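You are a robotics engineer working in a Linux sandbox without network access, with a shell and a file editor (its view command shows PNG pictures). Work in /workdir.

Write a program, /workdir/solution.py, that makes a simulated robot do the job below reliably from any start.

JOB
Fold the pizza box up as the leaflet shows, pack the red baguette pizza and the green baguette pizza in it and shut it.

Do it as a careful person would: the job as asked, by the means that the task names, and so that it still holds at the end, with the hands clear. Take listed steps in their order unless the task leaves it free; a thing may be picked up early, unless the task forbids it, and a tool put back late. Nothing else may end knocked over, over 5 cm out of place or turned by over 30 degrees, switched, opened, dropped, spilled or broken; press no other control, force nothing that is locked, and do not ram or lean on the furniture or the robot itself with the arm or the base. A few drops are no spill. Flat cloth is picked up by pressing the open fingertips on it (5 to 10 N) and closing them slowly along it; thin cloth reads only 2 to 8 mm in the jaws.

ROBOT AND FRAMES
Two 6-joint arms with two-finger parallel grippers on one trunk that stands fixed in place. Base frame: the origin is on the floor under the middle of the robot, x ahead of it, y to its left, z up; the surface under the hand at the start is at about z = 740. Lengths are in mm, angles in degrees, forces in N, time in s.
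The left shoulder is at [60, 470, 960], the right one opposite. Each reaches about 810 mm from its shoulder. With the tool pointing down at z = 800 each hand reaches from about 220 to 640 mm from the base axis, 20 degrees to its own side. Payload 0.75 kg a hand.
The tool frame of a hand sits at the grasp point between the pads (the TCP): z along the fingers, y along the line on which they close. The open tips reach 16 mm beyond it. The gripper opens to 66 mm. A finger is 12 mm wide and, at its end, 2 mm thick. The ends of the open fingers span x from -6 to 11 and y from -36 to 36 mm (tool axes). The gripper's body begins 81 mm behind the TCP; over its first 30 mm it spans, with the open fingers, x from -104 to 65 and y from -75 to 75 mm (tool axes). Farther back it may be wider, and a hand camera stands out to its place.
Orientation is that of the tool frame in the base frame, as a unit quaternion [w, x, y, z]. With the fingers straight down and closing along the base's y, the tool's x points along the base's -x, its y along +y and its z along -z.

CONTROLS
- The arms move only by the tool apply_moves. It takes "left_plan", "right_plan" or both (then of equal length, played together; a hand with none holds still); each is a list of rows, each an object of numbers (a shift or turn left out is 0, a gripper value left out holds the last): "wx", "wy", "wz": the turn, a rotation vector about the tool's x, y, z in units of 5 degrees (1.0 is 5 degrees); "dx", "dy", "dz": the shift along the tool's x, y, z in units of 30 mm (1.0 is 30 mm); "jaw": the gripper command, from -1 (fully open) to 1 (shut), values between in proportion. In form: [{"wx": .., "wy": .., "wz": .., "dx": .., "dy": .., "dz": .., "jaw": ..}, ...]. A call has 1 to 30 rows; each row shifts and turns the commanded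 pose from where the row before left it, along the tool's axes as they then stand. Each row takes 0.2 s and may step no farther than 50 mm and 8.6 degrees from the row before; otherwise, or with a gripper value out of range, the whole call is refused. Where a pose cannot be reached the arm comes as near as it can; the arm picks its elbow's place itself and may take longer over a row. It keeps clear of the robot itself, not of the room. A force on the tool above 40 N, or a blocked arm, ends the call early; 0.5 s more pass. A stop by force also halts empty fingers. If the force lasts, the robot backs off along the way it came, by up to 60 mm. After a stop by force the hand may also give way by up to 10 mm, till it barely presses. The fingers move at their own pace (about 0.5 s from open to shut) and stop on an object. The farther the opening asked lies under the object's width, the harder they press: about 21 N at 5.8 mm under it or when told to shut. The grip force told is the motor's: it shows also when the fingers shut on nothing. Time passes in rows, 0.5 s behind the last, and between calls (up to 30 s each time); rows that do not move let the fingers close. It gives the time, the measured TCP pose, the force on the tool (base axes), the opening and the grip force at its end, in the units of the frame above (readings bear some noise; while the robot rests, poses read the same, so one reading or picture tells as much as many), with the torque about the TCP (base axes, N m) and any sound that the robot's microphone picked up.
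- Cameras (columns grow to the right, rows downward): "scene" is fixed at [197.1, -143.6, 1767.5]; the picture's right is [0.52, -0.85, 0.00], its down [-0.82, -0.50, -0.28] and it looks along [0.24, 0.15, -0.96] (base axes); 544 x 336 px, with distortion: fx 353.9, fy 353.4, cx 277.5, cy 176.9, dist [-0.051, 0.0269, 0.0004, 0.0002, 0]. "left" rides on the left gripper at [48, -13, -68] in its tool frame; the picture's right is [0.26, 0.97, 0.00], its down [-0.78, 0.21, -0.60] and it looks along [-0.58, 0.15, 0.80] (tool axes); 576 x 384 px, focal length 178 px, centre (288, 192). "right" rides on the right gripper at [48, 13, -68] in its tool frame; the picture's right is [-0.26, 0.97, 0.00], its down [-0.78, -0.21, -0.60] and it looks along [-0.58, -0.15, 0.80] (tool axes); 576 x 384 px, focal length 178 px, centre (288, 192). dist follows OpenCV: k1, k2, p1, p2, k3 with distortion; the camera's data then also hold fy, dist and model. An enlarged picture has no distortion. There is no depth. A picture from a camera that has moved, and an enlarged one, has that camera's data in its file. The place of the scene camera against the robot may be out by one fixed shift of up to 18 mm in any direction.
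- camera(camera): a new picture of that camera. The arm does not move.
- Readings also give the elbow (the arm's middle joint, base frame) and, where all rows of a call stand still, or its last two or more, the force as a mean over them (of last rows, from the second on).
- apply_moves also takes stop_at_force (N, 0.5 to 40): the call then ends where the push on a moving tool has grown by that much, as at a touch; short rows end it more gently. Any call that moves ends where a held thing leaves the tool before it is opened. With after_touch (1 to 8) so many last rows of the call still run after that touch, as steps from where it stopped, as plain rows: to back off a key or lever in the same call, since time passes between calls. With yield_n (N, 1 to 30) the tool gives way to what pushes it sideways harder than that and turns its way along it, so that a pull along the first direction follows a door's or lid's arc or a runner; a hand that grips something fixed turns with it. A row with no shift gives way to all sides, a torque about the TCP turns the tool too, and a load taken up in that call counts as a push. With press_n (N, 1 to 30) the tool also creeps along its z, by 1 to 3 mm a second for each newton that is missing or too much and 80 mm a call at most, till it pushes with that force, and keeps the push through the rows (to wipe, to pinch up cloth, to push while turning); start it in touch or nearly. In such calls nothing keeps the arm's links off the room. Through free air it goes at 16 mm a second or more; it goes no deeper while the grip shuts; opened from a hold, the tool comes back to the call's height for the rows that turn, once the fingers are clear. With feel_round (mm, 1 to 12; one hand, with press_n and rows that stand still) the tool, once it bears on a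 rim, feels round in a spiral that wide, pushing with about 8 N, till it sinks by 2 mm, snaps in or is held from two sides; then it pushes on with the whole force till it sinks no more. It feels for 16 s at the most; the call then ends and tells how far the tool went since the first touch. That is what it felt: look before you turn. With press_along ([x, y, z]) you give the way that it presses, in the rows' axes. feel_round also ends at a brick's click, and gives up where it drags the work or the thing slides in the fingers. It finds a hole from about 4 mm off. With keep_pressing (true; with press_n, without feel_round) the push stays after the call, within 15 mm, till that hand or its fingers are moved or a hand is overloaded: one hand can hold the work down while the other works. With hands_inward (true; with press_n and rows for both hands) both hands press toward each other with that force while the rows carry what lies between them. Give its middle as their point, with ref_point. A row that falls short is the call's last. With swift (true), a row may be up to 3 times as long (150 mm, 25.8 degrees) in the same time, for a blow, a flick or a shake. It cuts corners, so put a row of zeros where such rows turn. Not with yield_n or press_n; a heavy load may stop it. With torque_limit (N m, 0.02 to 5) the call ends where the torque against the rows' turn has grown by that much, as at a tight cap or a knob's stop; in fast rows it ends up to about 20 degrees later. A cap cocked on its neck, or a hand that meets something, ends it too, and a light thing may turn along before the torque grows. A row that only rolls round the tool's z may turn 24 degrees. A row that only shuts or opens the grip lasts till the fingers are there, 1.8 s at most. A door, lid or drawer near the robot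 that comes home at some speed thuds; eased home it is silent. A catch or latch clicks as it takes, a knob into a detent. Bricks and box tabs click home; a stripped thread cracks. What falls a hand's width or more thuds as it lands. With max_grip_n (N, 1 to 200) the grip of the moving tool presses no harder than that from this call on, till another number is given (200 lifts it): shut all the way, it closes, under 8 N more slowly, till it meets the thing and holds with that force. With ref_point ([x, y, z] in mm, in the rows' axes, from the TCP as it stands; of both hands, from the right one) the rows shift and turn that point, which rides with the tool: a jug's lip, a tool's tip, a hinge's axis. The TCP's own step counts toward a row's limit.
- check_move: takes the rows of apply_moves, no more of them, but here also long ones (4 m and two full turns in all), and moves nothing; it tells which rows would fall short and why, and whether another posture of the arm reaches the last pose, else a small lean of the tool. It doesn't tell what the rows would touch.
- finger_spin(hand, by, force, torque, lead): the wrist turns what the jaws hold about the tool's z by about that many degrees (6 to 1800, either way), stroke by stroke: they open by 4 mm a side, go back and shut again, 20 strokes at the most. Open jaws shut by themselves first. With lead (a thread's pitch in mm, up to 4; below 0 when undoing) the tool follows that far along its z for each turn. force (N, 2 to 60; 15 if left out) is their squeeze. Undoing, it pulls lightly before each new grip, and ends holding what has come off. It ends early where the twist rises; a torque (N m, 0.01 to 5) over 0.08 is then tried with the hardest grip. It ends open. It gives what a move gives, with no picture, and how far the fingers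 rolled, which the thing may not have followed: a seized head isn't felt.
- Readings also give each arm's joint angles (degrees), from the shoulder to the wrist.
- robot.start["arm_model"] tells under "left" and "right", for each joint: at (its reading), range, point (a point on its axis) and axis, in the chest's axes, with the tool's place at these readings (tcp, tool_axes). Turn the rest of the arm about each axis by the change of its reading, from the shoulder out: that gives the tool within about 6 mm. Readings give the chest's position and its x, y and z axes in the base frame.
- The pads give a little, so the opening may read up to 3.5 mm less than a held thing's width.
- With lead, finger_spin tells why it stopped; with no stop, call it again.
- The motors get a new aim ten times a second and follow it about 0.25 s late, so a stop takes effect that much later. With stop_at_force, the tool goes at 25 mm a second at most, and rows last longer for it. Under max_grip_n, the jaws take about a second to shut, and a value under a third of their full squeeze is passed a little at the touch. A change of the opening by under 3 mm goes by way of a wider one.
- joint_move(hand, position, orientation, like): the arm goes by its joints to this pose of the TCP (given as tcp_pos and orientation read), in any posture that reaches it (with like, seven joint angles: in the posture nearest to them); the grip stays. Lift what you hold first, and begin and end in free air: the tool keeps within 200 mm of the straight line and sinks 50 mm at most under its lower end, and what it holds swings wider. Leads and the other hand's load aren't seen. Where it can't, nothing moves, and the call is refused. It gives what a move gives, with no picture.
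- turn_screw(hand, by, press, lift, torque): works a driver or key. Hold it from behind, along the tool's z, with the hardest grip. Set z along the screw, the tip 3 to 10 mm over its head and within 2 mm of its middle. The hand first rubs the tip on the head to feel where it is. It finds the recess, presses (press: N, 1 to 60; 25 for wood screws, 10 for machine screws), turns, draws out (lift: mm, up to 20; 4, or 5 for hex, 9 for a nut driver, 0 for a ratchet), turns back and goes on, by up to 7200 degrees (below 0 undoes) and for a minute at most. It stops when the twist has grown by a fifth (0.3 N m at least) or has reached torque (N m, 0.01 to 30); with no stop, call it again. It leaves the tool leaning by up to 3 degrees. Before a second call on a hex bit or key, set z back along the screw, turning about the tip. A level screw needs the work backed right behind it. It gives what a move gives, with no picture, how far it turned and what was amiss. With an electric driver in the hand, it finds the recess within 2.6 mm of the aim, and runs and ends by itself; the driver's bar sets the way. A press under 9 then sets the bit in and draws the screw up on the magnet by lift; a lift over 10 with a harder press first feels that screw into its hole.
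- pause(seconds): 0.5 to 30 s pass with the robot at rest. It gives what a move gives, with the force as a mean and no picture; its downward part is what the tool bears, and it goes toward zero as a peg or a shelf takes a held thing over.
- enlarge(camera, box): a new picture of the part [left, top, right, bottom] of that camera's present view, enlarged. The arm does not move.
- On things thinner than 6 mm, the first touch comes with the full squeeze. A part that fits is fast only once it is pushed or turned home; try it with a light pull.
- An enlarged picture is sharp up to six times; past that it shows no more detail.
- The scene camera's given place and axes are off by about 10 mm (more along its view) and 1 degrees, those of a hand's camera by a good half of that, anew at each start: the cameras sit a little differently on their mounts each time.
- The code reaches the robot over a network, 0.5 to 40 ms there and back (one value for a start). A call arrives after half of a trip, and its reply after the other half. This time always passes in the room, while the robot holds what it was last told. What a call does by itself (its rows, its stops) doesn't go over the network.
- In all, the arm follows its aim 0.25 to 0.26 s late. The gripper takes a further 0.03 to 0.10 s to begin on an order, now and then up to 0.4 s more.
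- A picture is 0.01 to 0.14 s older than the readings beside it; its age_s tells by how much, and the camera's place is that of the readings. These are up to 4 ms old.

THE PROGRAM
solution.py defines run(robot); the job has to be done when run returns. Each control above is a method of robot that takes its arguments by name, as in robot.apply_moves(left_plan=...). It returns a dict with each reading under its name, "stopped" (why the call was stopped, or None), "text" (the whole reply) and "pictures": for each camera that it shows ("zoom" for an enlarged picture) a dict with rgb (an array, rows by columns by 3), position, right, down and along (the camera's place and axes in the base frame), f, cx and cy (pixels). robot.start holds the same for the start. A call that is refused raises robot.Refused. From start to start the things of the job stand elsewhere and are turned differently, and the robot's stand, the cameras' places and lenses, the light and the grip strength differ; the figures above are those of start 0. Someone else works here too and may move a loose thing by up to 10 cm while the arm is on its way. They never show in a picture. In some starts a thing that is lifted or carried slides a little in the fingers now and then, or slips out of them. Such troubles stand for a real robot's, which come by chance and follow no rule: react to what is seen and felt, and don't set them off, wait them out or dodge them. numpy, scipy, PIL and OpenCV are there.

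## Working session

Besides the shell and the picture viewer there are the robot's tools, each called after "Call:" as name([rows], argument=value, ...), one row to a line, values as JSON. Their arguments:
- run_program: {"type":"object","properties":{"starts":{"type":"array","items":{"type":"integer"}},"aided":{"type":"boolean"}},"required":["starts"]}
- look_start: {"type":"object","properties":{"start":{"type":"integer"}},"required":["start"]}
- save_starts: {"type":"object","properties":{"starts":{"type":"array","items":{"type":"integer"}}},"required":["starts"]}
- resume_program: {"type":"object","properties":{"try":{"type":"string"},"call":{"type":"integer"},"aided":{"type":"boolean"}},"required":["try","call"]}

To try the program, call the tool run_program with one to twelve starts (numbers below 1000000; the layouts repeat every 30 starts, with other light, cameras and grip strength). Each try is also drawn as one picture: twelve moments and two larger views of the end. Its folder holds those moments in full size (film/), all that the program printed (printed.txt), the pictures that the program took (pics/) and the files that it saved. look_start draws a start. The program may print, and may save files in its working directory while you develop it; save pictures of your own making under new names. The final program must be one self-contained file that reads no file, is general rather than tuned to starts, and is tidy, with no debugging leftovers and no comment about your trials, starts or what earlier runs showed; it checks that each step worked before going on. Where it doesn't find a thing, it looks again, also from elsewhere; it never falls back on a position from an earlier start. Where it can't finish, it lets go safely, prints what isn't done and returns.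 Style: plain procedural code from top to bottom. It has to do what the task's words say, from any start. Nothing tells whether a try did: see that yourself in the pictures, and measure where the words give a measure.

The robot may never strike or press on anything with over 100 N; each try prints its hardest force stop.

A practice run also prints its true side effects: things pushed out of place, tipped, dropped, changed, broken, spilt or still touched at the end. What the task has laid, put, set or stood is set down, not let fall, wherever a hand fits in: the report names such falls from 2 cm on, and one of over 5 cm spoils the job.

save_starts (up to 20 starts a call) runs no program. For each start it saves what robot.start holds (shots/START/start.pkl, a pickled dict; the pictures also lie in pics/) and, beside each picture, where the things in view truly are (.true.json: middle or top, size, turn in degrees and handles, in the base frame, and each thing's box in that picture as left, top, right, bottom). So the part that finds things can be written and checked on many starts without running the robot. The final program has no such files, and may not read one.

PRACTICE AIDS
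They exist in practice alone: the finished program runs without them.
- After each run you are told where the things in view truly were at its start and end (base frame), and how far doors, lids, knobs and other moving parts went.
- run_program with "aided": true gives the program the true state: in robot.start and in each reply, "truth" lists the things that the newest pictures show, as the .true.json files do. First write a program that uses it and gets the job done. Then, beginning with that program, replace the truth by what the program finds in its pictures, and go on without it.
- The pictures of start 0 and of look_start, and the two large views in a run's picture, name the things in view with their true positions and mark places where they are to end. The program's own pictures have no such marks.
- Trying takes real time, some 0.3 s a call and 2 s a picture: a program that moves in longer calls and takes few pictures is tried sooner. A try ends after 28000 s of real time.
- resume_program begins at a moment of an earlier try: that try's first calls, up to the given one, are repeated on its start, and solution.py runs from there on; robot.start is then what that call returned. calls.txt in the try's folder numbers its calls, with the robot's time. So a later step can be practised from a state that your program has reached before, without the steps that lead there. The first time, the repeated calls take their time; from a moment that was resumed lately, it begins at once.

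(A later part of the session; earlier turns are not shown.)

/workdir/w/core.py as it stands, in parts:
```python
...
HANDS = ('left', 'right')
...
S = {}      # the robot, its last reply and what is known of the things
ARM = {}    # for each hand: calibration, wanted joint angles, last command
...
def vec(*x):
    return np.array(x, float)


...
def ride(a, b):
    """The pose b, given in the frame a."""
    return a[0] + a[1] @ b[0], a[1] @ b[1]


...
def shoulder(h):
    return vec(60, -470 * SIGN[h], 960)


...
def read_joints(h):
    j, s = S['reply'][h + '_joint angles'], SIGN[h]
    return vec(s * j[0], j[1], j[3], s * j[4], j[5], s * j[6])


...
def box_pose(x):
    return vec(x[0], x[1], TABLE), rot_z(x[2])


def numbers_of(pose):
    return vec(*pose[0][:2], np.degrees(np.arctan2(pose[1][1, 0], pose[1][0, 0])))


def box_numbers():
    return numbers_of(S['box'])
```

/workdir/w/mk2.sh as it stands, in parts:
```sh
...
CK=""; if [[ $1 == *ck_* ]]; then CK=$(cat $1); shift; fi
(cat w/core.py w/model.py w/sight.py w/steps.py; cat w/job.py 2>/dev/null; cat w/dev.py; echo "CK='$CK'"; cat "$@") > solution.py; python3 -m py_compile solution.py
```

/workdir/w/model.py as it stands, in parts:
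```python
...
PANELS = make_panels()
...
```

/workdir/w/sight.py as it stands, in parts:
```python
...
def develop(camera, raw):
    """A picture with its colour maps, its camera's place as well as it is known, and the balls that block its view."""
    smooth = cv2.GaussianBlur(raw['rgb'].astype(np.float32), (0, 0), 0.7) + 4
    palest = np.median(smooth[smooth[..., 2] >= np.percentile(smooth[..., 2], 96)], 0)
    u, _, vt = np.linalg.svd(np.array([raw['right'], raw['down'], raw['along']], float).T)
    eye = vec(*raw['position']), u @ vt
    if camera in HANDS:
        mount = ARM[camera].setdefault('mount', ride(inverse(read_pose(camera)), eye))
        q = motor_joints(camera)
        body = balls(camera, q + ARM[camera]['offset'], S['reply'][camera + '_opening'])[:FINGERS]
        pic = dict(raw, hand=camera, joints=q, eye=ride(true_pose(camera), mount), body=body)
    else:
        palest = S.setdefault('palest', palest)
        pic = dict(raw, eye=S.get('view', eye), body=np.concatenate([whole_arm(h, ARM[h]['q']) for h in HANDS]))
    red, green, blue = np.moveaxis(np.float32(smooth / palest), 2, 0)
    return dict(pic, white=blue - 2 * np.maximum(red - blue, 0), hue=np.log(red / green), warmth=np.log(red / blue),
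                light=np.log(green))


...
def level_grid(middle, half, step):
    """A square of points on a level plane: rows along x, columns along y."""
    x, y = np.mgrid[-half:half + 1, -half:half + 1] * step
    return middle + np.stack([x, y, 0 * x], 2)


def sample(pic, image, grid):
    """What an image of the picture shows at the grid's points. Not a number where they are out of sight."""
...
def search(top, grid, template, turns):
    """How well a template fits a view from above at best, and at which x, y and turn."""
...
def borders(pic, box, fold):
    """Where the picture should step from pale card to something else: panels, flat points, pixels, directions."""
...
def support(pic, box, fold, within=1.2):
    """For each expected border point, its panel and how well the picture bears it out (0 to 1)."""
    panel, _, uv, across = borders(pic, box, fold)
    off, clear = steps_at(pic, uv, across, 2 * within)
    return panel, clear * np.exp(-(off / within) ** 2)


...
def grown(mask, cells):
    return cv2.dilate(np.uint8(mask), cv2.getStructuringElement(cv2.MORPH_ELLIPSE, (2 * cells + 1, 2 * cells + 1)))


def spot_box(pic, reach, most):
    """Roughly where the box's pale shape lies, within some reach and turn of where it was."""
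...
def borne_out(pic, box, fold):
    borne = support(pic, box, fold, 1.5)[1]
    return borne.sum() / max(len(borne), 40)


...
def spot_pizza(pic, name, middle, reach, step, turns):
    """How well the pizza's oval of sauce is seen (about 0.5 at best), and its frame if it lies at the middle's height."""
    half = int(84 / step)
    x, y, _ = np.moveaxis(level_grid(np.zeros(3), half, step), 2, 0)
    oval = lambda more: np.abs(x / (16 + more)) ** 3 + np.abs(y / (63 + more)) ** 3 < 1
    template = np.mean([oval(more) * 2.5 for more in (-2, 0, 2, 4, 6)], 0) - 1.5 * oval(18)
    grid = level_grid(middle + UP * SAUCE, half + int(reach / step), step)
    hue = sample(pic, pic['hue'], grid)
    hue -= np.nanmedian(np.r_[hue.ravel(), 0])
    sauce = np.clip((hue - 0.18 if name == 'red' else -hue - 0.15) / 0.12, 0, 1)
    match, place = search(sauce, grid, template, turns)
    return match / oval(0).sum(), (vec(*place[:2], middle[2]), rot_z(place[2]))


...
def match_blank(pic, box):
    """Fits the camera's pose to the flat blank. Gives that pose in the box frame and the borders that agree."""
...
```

View /workdir/w/t.png

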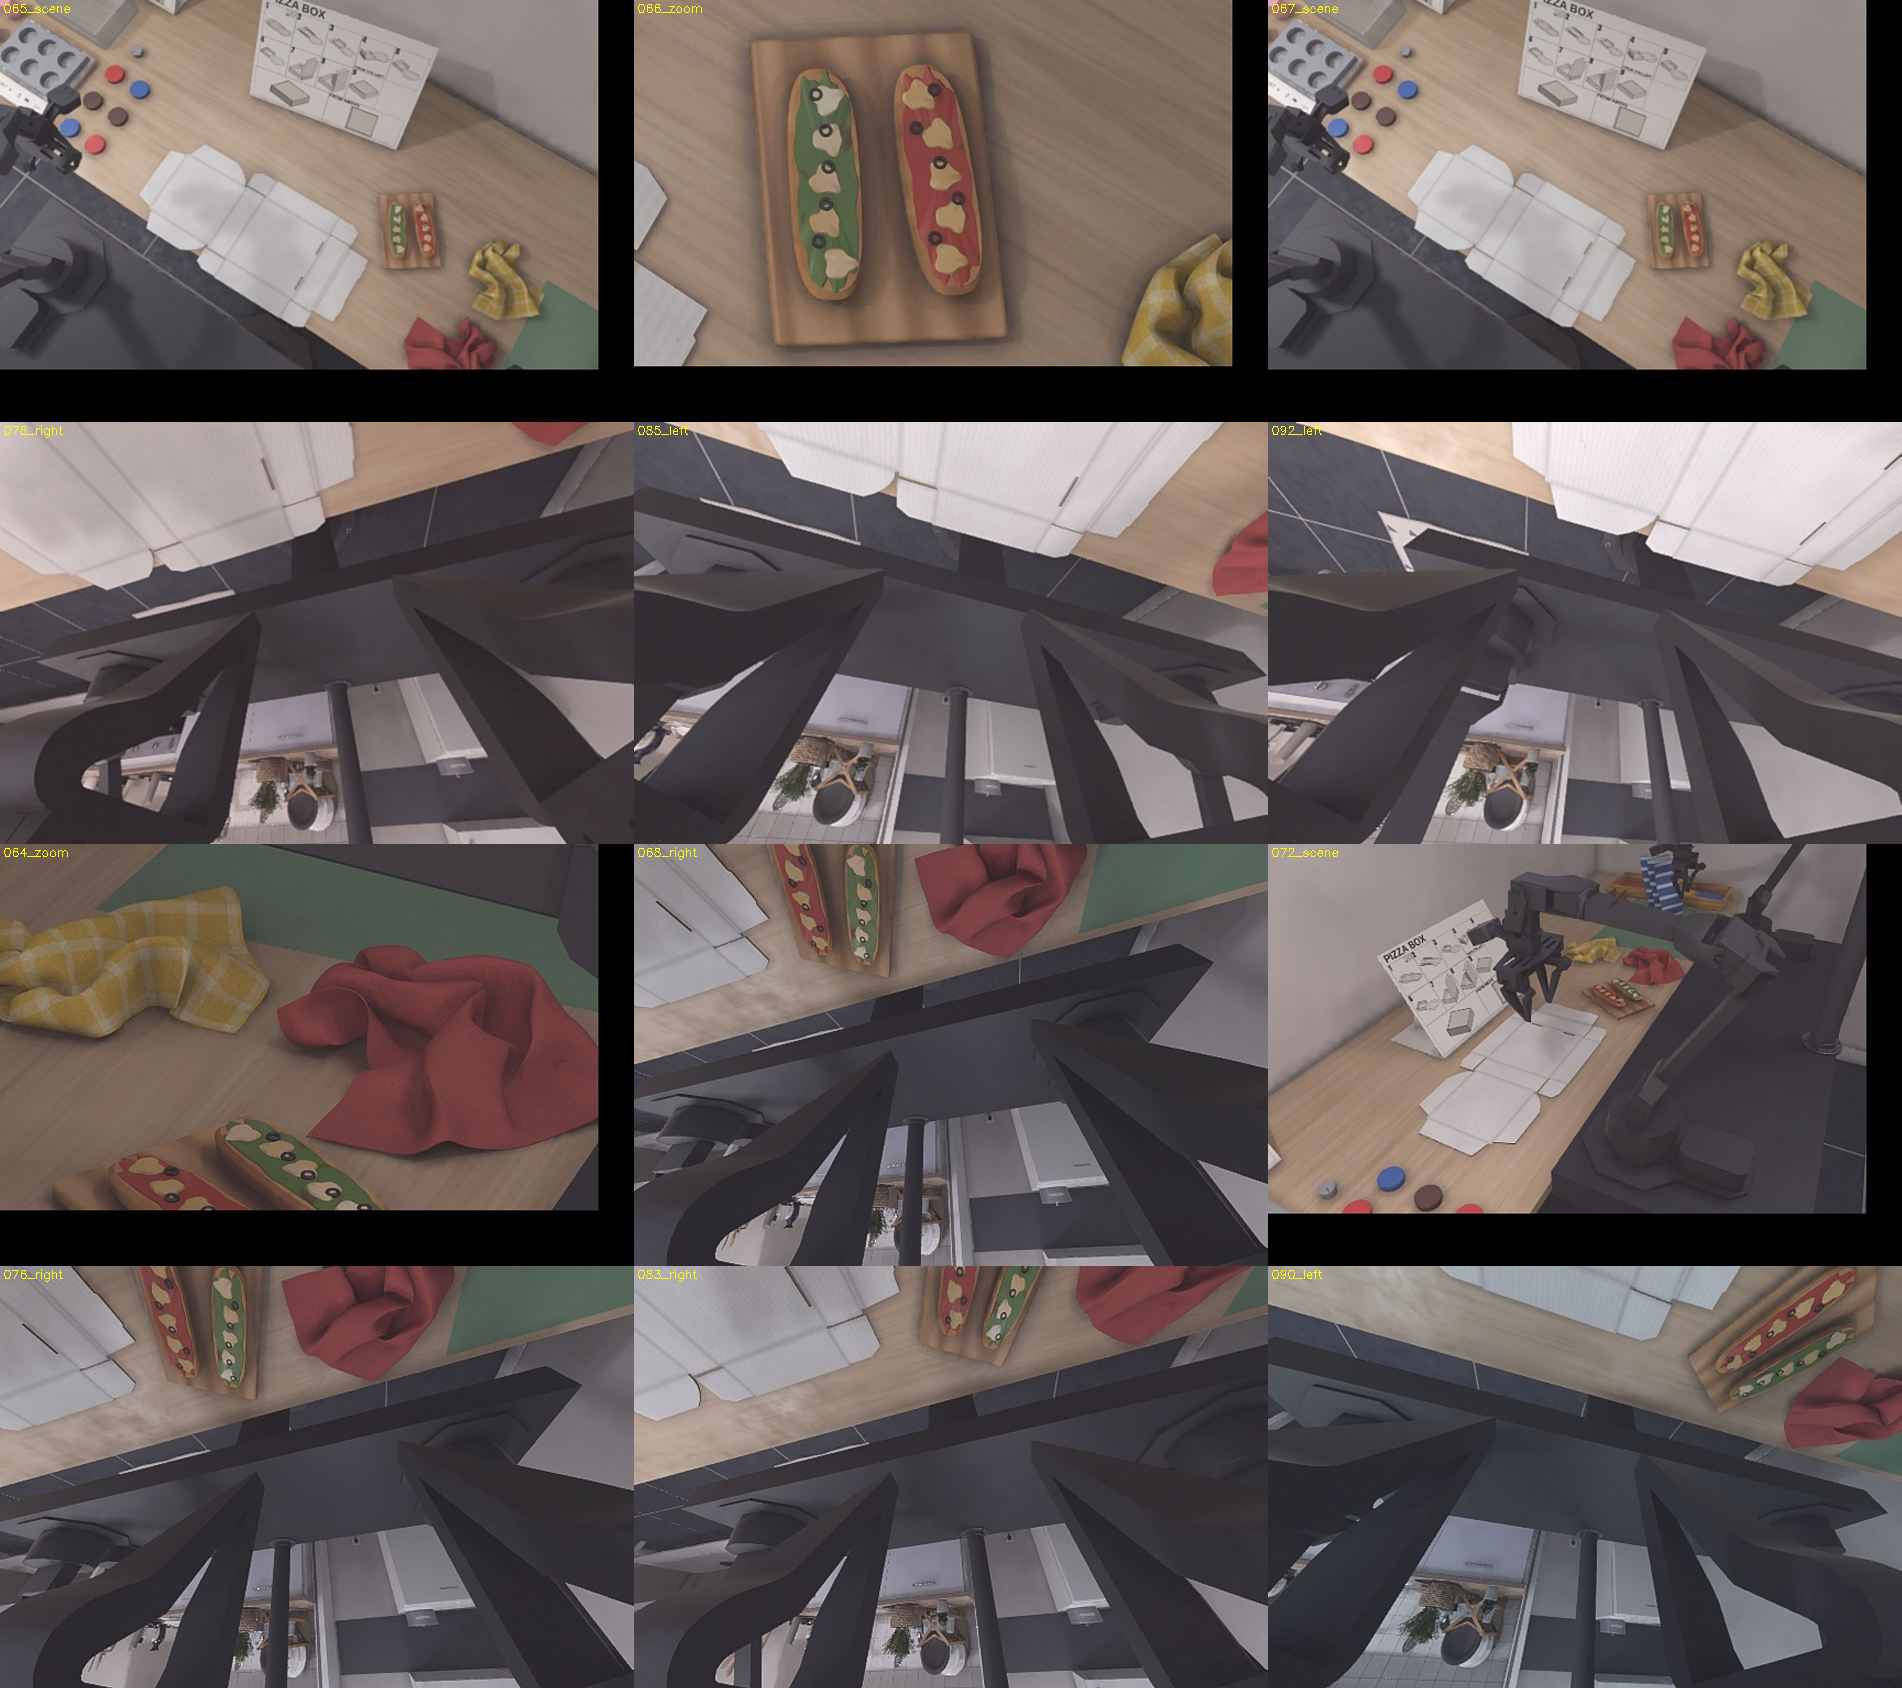

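```bash
cd /workdir; python3 - <<'E'
s=open('w/sight.py').read()
s=s.replace('''    hue -= np.nanmedian(np.r_[hue.ravel(), 0])
    sauce = np.clip((hue - 0.18 if name == 'red' else -hue - 0.15) / 0.12, 0, 1)
''','''    levels = np.uint8(np.clip(np.nan_to_num(hue, nan=np.nanmedian(np.r_[hue.ravel(), 0])) * 100 + 128, 0, 255))
    hue -= (cv2.medianBlur(levels, 2 * int(60 / step) + 1) - 128.0) / 100
    sauce = np.clip((hue - 0.12 if name == 'red' else -hue - 0.16) / 0.12, 0, 1)
''')
open('w/sight.py','w').write(s)
E
cat > w/v1.py <<'E'
import pickle,time,sys,json,glob
exec(open('/workdir/w/core.py').read()+open('/workdir/w/model.py').read()+open('/workdir/w/sight.py').read())
np.set_printoptions(precision=1,suppress=True,linewidth=200)
for h in HANDS: ARM[h]=dict(root=shoulder(h),q=np.zeros(6),offset=np.zeros(6))
def draw(pic,box,fold,k=2):
    panel,flat,uv,ac=borders(pic,box,fold); sup=support(pic,box,fold)[1]
    im=cv2.resize(pic['rgb'][...,::-1],None,fx=k,fy=k,interpolation=cv2.INTER_CUBIC)
    for p,s in zip(uv,sup): cv2.circle(im,tuple(int(((v+.5)*k-.5)*16) for v in p),20,(0,int(255*s),int(255*(1-s))),-1,cv2.LINE_AA,4)
    return im
SH=dict(zip(['near side','far side','near front ear','far front ear','near back ear','far back ear','front wall','wall top','inner wall','back wall','lid','near wing','far wing','flap'],'ns fs nfe ffe nbe fbe F T I B lid nw fw flap'.split()))
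def shot(s):
    st=pickle.load(open(f'/workdir/shots/{s}/start.pkl','rb')); S.clear(); S.update(reply=st,fold=dict.fromkeys(PANELS,0.),pizzas={})
    for h in HANDS: ARM[h]['q']=read_joints(h); ARM[h].pop('mount',0)
    t=json.load(open(f'/workdir/shots/{s}/pics/000_scene.true.json')); t=t['things'] if isinstance(t,dict) else t
    return develop('scene',st['pictures']['scene']),{x['name']:x for x in t}
def load(f):
    c=json.load(open(f[:-3]+'json')); c['rgb']=cv2.imread(f)[...,::-1].copy(); return c
E
cat > /tmp/v4.py <<'E'
exec(open('/workdir/w/v1.py').read())
ims=[]
for s in range(30):
    t0=time.time(); pic,T=shot(s); S['box']=box_pose((420,100,0)); S['box']=spot_box(pic,220,60); r=box_numbers()
    eye,m=match_blank(pic,S['box']); b=T['pizza box']; S['box']=box_pose((*b['centre'][:2],b['yaw'])); pic['eye']=ride(S['box'],eye)
    o=f"{s} {len(m[0])} {borne_out(pic,S['box'],S['fold']):.2f}"
    for cam in ('scene','right'):
      p2=pic if cam=='scene' else develop(cam,S['reply']['pictures'][cam])
      for n in ('red','green'):
        m,p=spot_pizza(p2,n,vec(430,0,752),480,3,range(0,180,9)); t=T[n+' baguette pizza']
        grid=level_grid(vec(*t['centre']),10,7); vis=np.isfinite(sample(p2,p2['hue'],grid)).mean()
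        o+=f" | {n[0]} v{vis:.1f} {m:.2f} {np.linalg.norm(numbers_of(p)[:2]-t['centre'][:2]):3.0f} {(numbers_of(p)[2]-t['yaw']+90)%180-90:3.0f}"
    print(o,'%.1f'%(time.time()-t0))
E
python3 /tmp/v4.py
```

```text
0 181 0.97 | r v1.0 0.41   2  -2 | g v1.0 0.11   2   3 | r v0.9 0.52 173 -11 | g v1.0 0.30  14   3 2.2
1 203 0.98 | r v0.3 0.64 301  53 | g v0.0 0.24 279 -68 | r v1.0 0.54 269  80 | g v1.0 0.23 166 -59 2.1
2 155 0.94 | r v0.9 0.46 297  63 | g v1.0 0.31   1  -4 | r v1.0 0.54 290  63 | g v0.9 0.27  11  -4 1.6
3 234 0.84 | r v0.7 0.43   9 -11 | g v0.3 0.27 310 -78 | r v1.0 0.59 289  70 | g v1.0 0.22 205 -87 1.8
4 203 0.86 | r v0.9 0.40 245 -79 | g v0.7 0.25 285  79 | r v1.0 0.47 301  47 | g v1.0 0.26 214  88 1.8
5 234 0.97 | r v1.0 0.39 142 -24 | g v1.0 0.31 850  53 | r v0.6 0.52 145 -15 | g v0.8 0.36   8  -1 1.8
6 284 0.98 | r v0.2 0.55 206 -32 | g v0.6 0.25 474  -9 | r v1.0 0.42 326 -86 | g v1.0 0.35  12   0 1.6
7 241 0.98 | r v0.4 0.45 282 -45 | g v0.1 0.07 300  23 | r v1.0 0.48 279 -81 | g v1.0 0.36  16  -4 2.0
8 241 0.98 | r v0.4 0.48  25   8 | g v0.2 0.00 251 -59 | r v1.0 0.54 212 -19 | g v1.0 0.30  32  -5 2.0
9 161 0.98 | r v0.4 0.45 287 -43 | g v0.4 0.34 403 -83 | r v1.0 0.46 341  29 | g v1.0 0.30   8   7 1.9
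10 231 0.97 | r v0.2 0.38 227  43 | g v0.5 0.26 395 -78 | r v1.0 0.38 138 -20 | g v0.9 0.27  26   3 1.5
11 256 0.97 | r v0.8 0.51 359 -42 | g v0.4 0.25 302 -55 | r v0.8 0.54 296  84 | g v1.0 0.33 352  71 1.2
12 170 0.94 | r v1.0 0.47   5  -3 | g v1.0 0.25   3   2 | r v1.0 0.46 314  87 | g v1.0 0.37   8  -7 2.1
13 175 0.98 | r v1.0 0.50 289  72 | g v1.0 0.26 307 -76 | r v0.0 0.55 318  72 | g v0.0 0.14 258  77 2.3
14 129 0.71 | r v1.0 0.46   4   0 | g v0.8 0.24 342 -85 | r v1.0 0.60 238  63 | g v1.0 0.35  14  -4 2.0
15 238 0.98 | r v0.6 0.41   6  -5 | g v0.3 0.00  62 -54 | r v1.0 0.55 335  40 | g v1.0 0.26 257  63 1.9
16 206 0.94 | r v0.7 0.56 283 -28 | g v0.5 0.15 340  85 | r v1.0 0.51  27  -1 | g v1.0 0.29  23  -5 2.0
17 180 0.95 | r v1.0 0.45   5  -2 | g v0.9 0.09   9   3 | r v1.0 0.43  11  -2 | g v1.0 0.24  19  -6 1.9
18 198 0.91 | r v0.8 0.43   4  -2 | g v0.5 0.09 351 -78 | r v1.0 0.43   4  -2 | g v1.0 0.30   8   3 1.6
19 193 0.95 | r v0.7 0.37  14   4 | g v0.8 0.16  11   0 | r v1.0 0.37 225 -32 | g v1.0 0.30 283 -81 1.5
20 258 0.96 | r v1.0 0.49 340   3 | g v0.8 0.17   9  -1 | r v1.0 0.42  16   3 | g v1.0 0.26 334 -37 2.4
21 181 0.98 | r v1.0 0.34   7  -4 | g v1.0 0.08   8   1 | r v0.2 0.58 331  68 | g v0.6 0.12  36  10 1.8
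22 255 0.96 | r v1.0 0.44 273 -20 | g v1.0 0.26 358  66 | r v0.0 0.56 321  43 | g v0.1 0.15 327 -33 1.9
23 154 0.76 | r v1.0 0.42   3   2 | g v0.8 0.22 221  88 | r v0.9 0.41   9   2 | g v1.0 0.26 216  79 1.9
24 256 0.94 | r v0.8 0.45 354 -76 | g v0.5 0.26 289 -89 | r v1.0 0.49 307  59 | g v1.0 0.26 202 -80 1.9
25 199 0.95 | r v1.0 0.44   6   1 | g v0.9 0.30 811  87 | r v0.9 0.44 259  46 | g v1.0 0.23  30  -3 1.4
26 184 0.79 | r v0.7 0.42   3  -4 | g v1.0 0.35   3   1 | r v1.0 0.41  23  -4 | g v0.9 0.25 301 -89 1.7
27 245 0.98 | r v1.0 0.54 300  57 | g v1.0 0.21 394 -64 | r v0.0 0.45 376  -6 | g v0.0 0.00 552  71 2.1
28 287 0.97 | r v0.3 0.50 263 -77 | g v0.7 0.22 369  36 | r v1.0 0.36 137 -23 | g v1.0 0.33  12   0 2.0
29 254 0.97 | r v1.0 0.44   3  -3 | g v1.0 0.25   4   2 | r v1.0 0.39 217   6 | g v1.0 0.23 172 -43 1.6
```

```bash
cd /workdir; python3 - <<'E'
s=open('w/sight.py').read()
a=s.index("    levels = np.uint8"); b=s.index("    match, place = search(sauce")
s=s[:a]+'''    hue -= np.nanmedian(np.r_[hue.ravel(), 0])
    sauce = np.clip(((-hue if name == 'red' else hue) - 0.1) / 0.12, 0, 1)
'''+s[b:]
s=s.replace("hue=np.log(red / green),","hue=np.log(green / np.sqrt(red * blue)),")
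s=s.replace("oval(more) * 2.5 for more in (-2, 0, 2, 4, 6)], 0) - 1.5 * oval(18)","oval(more) * 2.5 for more in (-1, 1, 3, 5, 7)], 0) - 1.5 * oval(19)")
open('w/sight.py','w').write(s)
E
python3 /tmp/v4.py
```

```text
0 181 0.97 | r v1.0 0.32   5  -2 | g v1.0 0.16   1   3 | r v0.9 0.43  20  -2 | g v1.0 0.27  11   3 2.2
1 203 0.98 | r v0.3 0.74 288  53 | g v0.0 0.08 196  76 | r v1.0 0.36  14  -1 | g v1.0 0.27  14   4 1.7
2 155 0.94 | r v0.9 0.34   9   0 | g v1.0 0.40   5   5 | r v1.0 0.33   9   0 | g v0.9 0.43  10  -4 1.9
3 234 0.84 | r v0.7 0.26 333 -74 | g v0.3 0.21 236  57 | r v1.0 0.34 287  70 | g v1.0 0.31  30   3 1.9
4 203 0.86 | r v0.9 0.31   1   2 | g v0.7 0.13   2  -2 | r v1.0 0.42  29  -7 | g v1.0 0.27  30  -2 1.7
5 234 0.97 | r v1.0 0.37 778  75 | g v1.0 0.31   1  -1 | r v0.6 0.34  23   3 | g v0.8 0.40   8  -1 1.2
6 284 0.98 | r v0.2 0.57 235  -5 | g v0.6 0.17 474   0 | r v1.0 0.36   6   4 | g v1.0 0.39  10   0 1.5
7 241 0.98 | r v0.4 0.26 282 -45 | g v0.1 0.15 232 -76 | r v1.0 0.46  18   0 | g v1.0 0.44  14  -4 1.7
8 241 0.98 | r v0.4 0.19 256 -37 | g v0.2 0.13 300 -14 | r v1.0 0.35  31  -1 | g v1.0 0.28  34  -5 1.5
9 161 0.98 | r v0.4 0.21 282 -52 | g v0.4 0.10 403  88 | r v1.0 0.44   4   2 | g v1.0 0.38  11   7 2.1
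10 231 0.97 | r v0.2 0.28 223  52 | g v0.5 0.18  24   3 | r v1.0 0.37  34  -2 | g v0.9 0.36  26   3 2.1
11 256 0.97 | r v0.8 0.36   1   3 | g v0.4 0.26 258  71 | r v0.8 0.40   9  -6 | g v1.0 0.26   7  -1 2.1
12 170 0.94 | r v1.0 0.37   1  -3 | g v1.0 0.38   1   2 | r v1.0 0.48  12  -3 | g v1.0 0.43   8  -7 1.8
13 175 0.98 | r v1.0 0.32   2   0 | g v1.0 0.35   5   5 | r v0.0 0.23 314  81 | g v0.0 0.08 245  32 1.6
14 129 0.71 | r v1.0 0.41   4   0 | g v0.8 0.26   4   5 | r v1.0 0.43  14   0 | g v1.0 0.37  14  -4 1.9
15 238 0.98 | r v0.6 0.34   3   4 | g v0.3 0.08 201 -72 | r v1.0 0.41  13   4 | g v1.0 0.38  10   0 1.7
16 206 0.94 | r v0.7 0.61 283 -28 | g v0.5 0.16 244 -14 | r v1.0 0.30  27  -1 | g v1.0 0.27  23  -5 1.6
17 180 0.95 | r v1.0 0.31   3  -2 | g v0.9 0.17   9   3 | r v1.0 0.44  12  -2 | g v1.0 0.25  13  -6 1.9
18 198 0.91 | r v0.8 0.47 264 -47 | g v0.5 0.13 282  84 | r v1.0 0.39   9  -2 | g v1.0 0.36   8   3 2.0
19 193 0.95 | r v0.7 0.22  18   4 | g v0.8 0.28   2   0 | r v1.0 0.31  23   4 | g v1.0 0.29  22   9 1.9
20 258 0.96 | r v1.0 0.40   2   3 | g v0.8 0.40   1  -1 | r v1.0 0.37  16  -6 | g v1.0 0.41  17  -1 1.9
21 181 0.98 | r v1.0 0.34 288  23 | g v1.0 0.11 206  55 | r v0.2 0.27 312  59 | g v0.6 0.26 194  37 1.9
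22 255 0.96 | r v1.0 0.32   1  -2 | g v1.0 0.34   2   3 | r v0.0 0.22 330  43 | g v0.1 0.08 103 -15 1.8
23 154 0.76 | r v1.0 0.35   7   2 | g v0.8 0.10   1  -2 | r v0.9 0.44   4   2 | g v1.0 0.20   6  -2 1.5
24 256 0.94 | r v0.8 0.29   8   5 | g v0.5 0.20 222  37 | r v1.0 0.28 304  59 | g v1.0 0.18 243 -44 1.6
25 199 0.95 | r v1.0 0.37   2   1 | g v0.9 0.18   8   6 | r v0.9 0.36  26  -8 | g v1.0 0.23  30  -3 1.6
26 184 0.79 | r v0.7 0.39   5  -4 | g v1.0 0.33   1   1 | r v1.0 0.32  23   5 | g v0.9 0.24 297 -80 1.2
27 245 0.98 | r v1.0 0.29   3   3 | g v1.0 0.19   2  -1 | r v0.0 0.01 569  75 | g v0.0 0.05 334 -10 1.7
28 287 0.97 | r v0.3 0.48 257 -86 | g v0.7 0.22   4   0 | r v1.0 0.42   9   4 | g v1.0 0.42  10   0 1.8
29 254 0.97 | r v1.0 0.39   0  -3 | g v1.0 0.23   3   2 | r v1.0 0.30   4  -3 | g v1.0 0.19 173 -16 1.7
```

```bash
cd /workdir; python3 - <<'E'
s=open('w/sight.py').read()
s=s.replace('''    match, place = search(sauce''','''    too_thick = 1 - grown(np.nan_to_num(sauce) < 0.3, int(21 / step))
    sauce[grown(too_thick, int(45 / step)) > 0] = 0
    match, place = search(sauce''')
s=s.replace("sauce = np.clip(((-hue if name == 'red' else hue) - 0.1) / 0.12, 0, 1)","sauce = np.clip((-hue - 0.1 if name == 'red' else hue - 0.13) / 0.1, 0, 1)")
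s=s.replace("oval(more) * 2.5 for more in (-1, 1, 3, 5, 7)], 0) - 1.5 * oval(19)","oval(more) * 2 for more in (-1, 1, 3, 5, 7)], 0) - oval(19)")
open('w/sight.py','w').write(s)
E
python3 /tmp/v4.py
```

```text
0 181 0.97 | r v1.0 0.38   5  -2 | g v1.0 0.08   1   3 | r v0.9 0.50  20  -2 | g v1.0 0.22  11   3 2.1
1 203 0.98 | r v0.3 0.84 288  53 | g v0.0 0.17 236  67 | r v1.0 0.42  14  -1 | g v1.0 0.19  14   4 1.6
2 155 0.94 | r v0.9 0.39   2   0 | g v1.0 0.34   8   5 | r v1.0 0.37   9   0 | g v0.9 0.37  10  -4 1.5
3 234 0.84 | r v0.7 0.25   2  -2 | g v0.3 0.24 243  57 | r v1.0 0.33  31  -2 | g v1.0 0.24  30   3 1.9
4 203 0.86 | r v0.9 0.37   1   2 | g v0.7 0.17 244  34 | r v1.0 0.49  29  -7 | g v1.0 0.20  30  -2 2.1
5 234 0.97 | r v1.0 0.33   1   3 | g v1.0 0.22   1  -1 | r v0.6 0.36  23   3 | g v0.8 0.36  11  -1 2.0
6 284 0.98 | r v0.2 0.28 127 -86 | g v0.6 0.20 363 -18 | r v1.0 0.41   6   4 | g v1.0 0.33  10   0 2.1
7 241 0.98 | r v0.4 0.27 282 -45 | g v0.1 0.13 317  -4 | r v1.0 0.51  18   0 | g v1.0 0.41  14  -4 2.1
8 241 0.98 | r v0.4 0.21 256 -37 | g v0.2 0.15 300 -14 | r v1.0 0.39  31  -1 | g v1.0 0.21  27   4 2.1
9 161 0.98 | r v0.4 0.19  29 -34 | g v0.4 0.18 318  52 | r v1.0 0.50   4   2 | g v1.0 0.34  11   7 1.8
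10 231 0.97 | r v0.2 0.29 223  52 | g v0.5 0.21 319  66 | r v1.0 0.43  34  -2 | g v0.9 0.28  26   3 1.4
11 256 0.97 | r v0.8 0.41   1   3 | g v0.4 0.19 258  71 | r v0.8 0.45   9  -6 | g v1.0 0.18   7  -1 1.4
12 170 0.94 | r v1.0 0.43   1  -3 | g v1.0 0.31   4   2 | r v1.0 0.52  15  -3 | g v1.0 0.40   8  -7 1.9
13 175 0.98 | r v1.0 0.37   2   0 | g v1.0 0.27   8   5 | r v0.0 0.00 707  81 | g v0.0 0.06 203  41 1.6
14 129 0.71 | r v1.0 0.47   4   0 | g v0.8 0.20   1   5 | r v1.0 0.47  14   0 | g v1.0 0.31  14  -4 1.5
15 238 0.98 | r v0.6 0.39   3   4 | g v0.3 0.06 230  27 | r v1.0 0.46  13   4 | g v1.0 0.31  10   0 2.0
16 206 0.94 | r v0.7 0.25 248 -10 | g v0.5 0.11  32   4 | r v1.0 0.34  27  -1 | g v1.0 0.19  22   4 2.5
17 180 0.95 | r v1.0 0.36   3  -2 | g v0.9 0.09   9   3 | r v1.0 0.49  12  -2 | g v1.0 0.18  11   3 1.7
18 198 0.91 | r v0.8 0.36   2  -2 | g v0.5 0.14 300  75 | r v1.0 0.44   6  -2 | g v1.0 0.31   8   3 1.5
19 193 0.95 | r v0.7 0.25  18   4 | g v0.8 0.20   2   0 | r v1.0 0.36  23   4 | g v1.0 0.22  27   9 1.9
20 258 0.96 | r v1.0 0.46   2   3 | g v0.8 0.33   1  -1 | r v1.0 0.41  16  -6 | g v1.0 0.34  17  -1 1.7
21 181 0.98 | r v1.0 0.29   4  -4 | g v1.0 0.18 220  55 | r v0.2 0.15 252 -22 | g v0.6 0.29 194  37 1.7
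22 255 0.96 | r v1.0 0.37   1  -2 | g v1.0 0.26   6   3 | r v0.0 0.00 138  52 | g v0.1 0.05  95 -15 1.5
23 154 0.76 | r v1.0 0.41   7   2 | g v0.8 0.09 201  79 | r v0.9 0.50   4   2 | g v1.0 0.12   7  -2 2.1
24 256 0.94 | r v0.8 0.33   8   5 | g v0.5 0.25 250  37 | r v1.0 0.33  17   5 | g v1.0 0.09 236 -44 2.1
25 199 0.95 | r v1.0 0.42   2   1 | g v0.9 0.11   8   6 | r v0.9 0.41  26  -8 | g v1.0 0.20 151 -39 1.8
26 184 0.79 | r v0.7 0.44   5  -4 | g v1.0 0.24   1   1 | r v1.0 0.37  23   5 | g v0.9 0.20 298 -71 1.9
27 245 0.98 | r v1.0 0.35   3   3 | g v1.0 0.17 306  53 | r v0.0 0.01 569  75 | g v0.0 0.09 349  53 1.8
28 287 0.97 | r v0.3 0.62 213  58 | g v0.7 0.14 300  45 | r v1.0 0.48   9   4 | g v1.0 0.37  13   0 1.8
29 254 0.97 | r v1.0 0.45   0  -3 | g v1.0 0.16   6   2 | r v1.0 0.34   4  -3 | g v1.0 0.09   7   2 1.9
```

```bash
cd /workdir; cat > /tmp/v5.py <<'E'
exec(open('/workdir/w/v1.py').read())
rows=[]
def show(x,lo,hi): return cv2.applyColorMap(np.uint8(np.clip((np.nan_to_num(x)-lo)/(hi-lo),0,1)*255),cv2.COLORMAP_JET)
for s,cam in ((0,'scene'),(17,'scene'),(23,'right'),(24,'right'),(29,'right'),(7,'right')):
    pic,T=shot(s); p=pic if cam=='scene' else develop(cam,S['reply']['pictures'][cam])
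    grid=level_grid(vec(*T['green baguette pizza']['centre'])+(0,-40,7),140,1.3)
    rgb=np.dstack([np.nan_to_num(sample(p,np.float32(p['rgb'][...,c]),grid)) for c in (2,1,0)])
    g=sample(p,p['hue'],grid); w=sample(p,p['warmth'],grid); gr=g-w/2; m=g-.3*w
    rows.append(np.vstack([np.uint8(rgb)]+[show(x-np.nanmedian(x),-.4,.4) for x in (g,m,gr)]))
cv2.imwrite('w/t.png',np.hstack(rows))
E
python3 /tmp/v5.py
```

```text
(no output)
```

View /workdir/w/t.png

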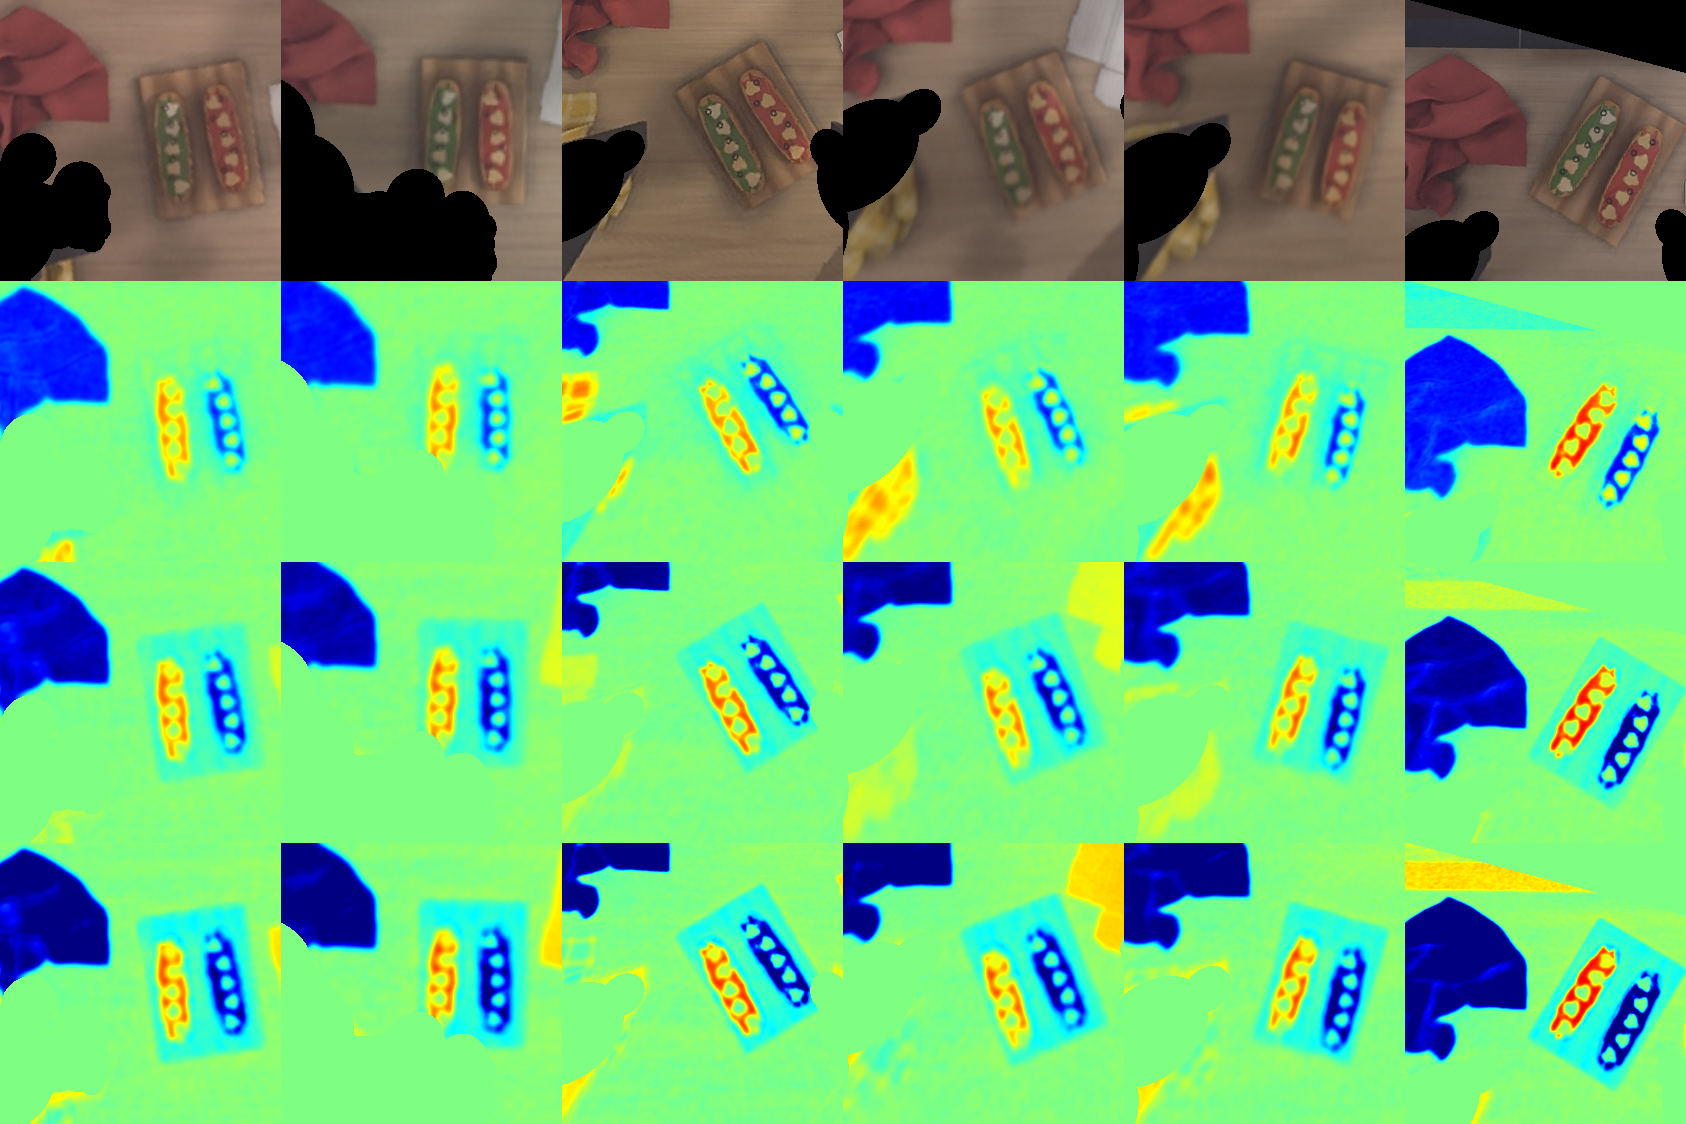

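```bash
cd /workdir; ls; ls w; wc -l w/core.py w/model.py w/sight.py w/steps.py w/dev.py; cat w/mk2.sh
```

```text
__pycache__
pics
runs
shots
solution.py
start0
w
bun.py
cache.txt
core.py
core_v1.py.txt
data22.pkl
data22.py
dev.py
dev_old.py
dev_v1.py.txt
dry.py
e1.py
e10.py
e11.py
e12.py
e13.py
e14.py
e15.py
e16.py
e17.py
e18.py
e19.py
e2.py
e20.py
e21.py
e22.py
e23.py
e24.py
e25.py
e26.py
e3.py
e4.py
e5.py
e6.py
e7.py
e8.py
e9.py
feas.py
geo.py
lay.py
lg.py
lg2.py
lg3.py
lib.py
m0.png
m1.png
m2.png
mk.sh
mk2.sh
model.py
model_v1.py.txt
mont.py
off.py
ov.py
plot.py
prim.py
rect0.png
sight.py
steps.py
steps_Idom.py.txt
steps_v1.py.txt
t.png
t1.png
t1.py
t2.png
t2.py
t3.py
t4.py
t5.py
t6.py
t7.py
tile.py
top.py
v1.py
vis.py
  357 w/core.py
  207 w/model.py
  467 w/sight.py
  610 w/steps.py
   97 w/dev.py
 1738 total
#!/bin/bash
# mk2.sh [runs/X/ck_N.txt] files...
cd /workdir
CK=""; if [[ $1 == *ck_* ]]; then CK=$(cat $1); shift; fi
(cat w/core.py w/model.py w/sight.py w/steps.py; cat w/job.py 2>/dev/null; cat w/dev.py; echo "CK='$CK'"; cat "$@") > solution.py; python3 -m py_compile solution.py
```

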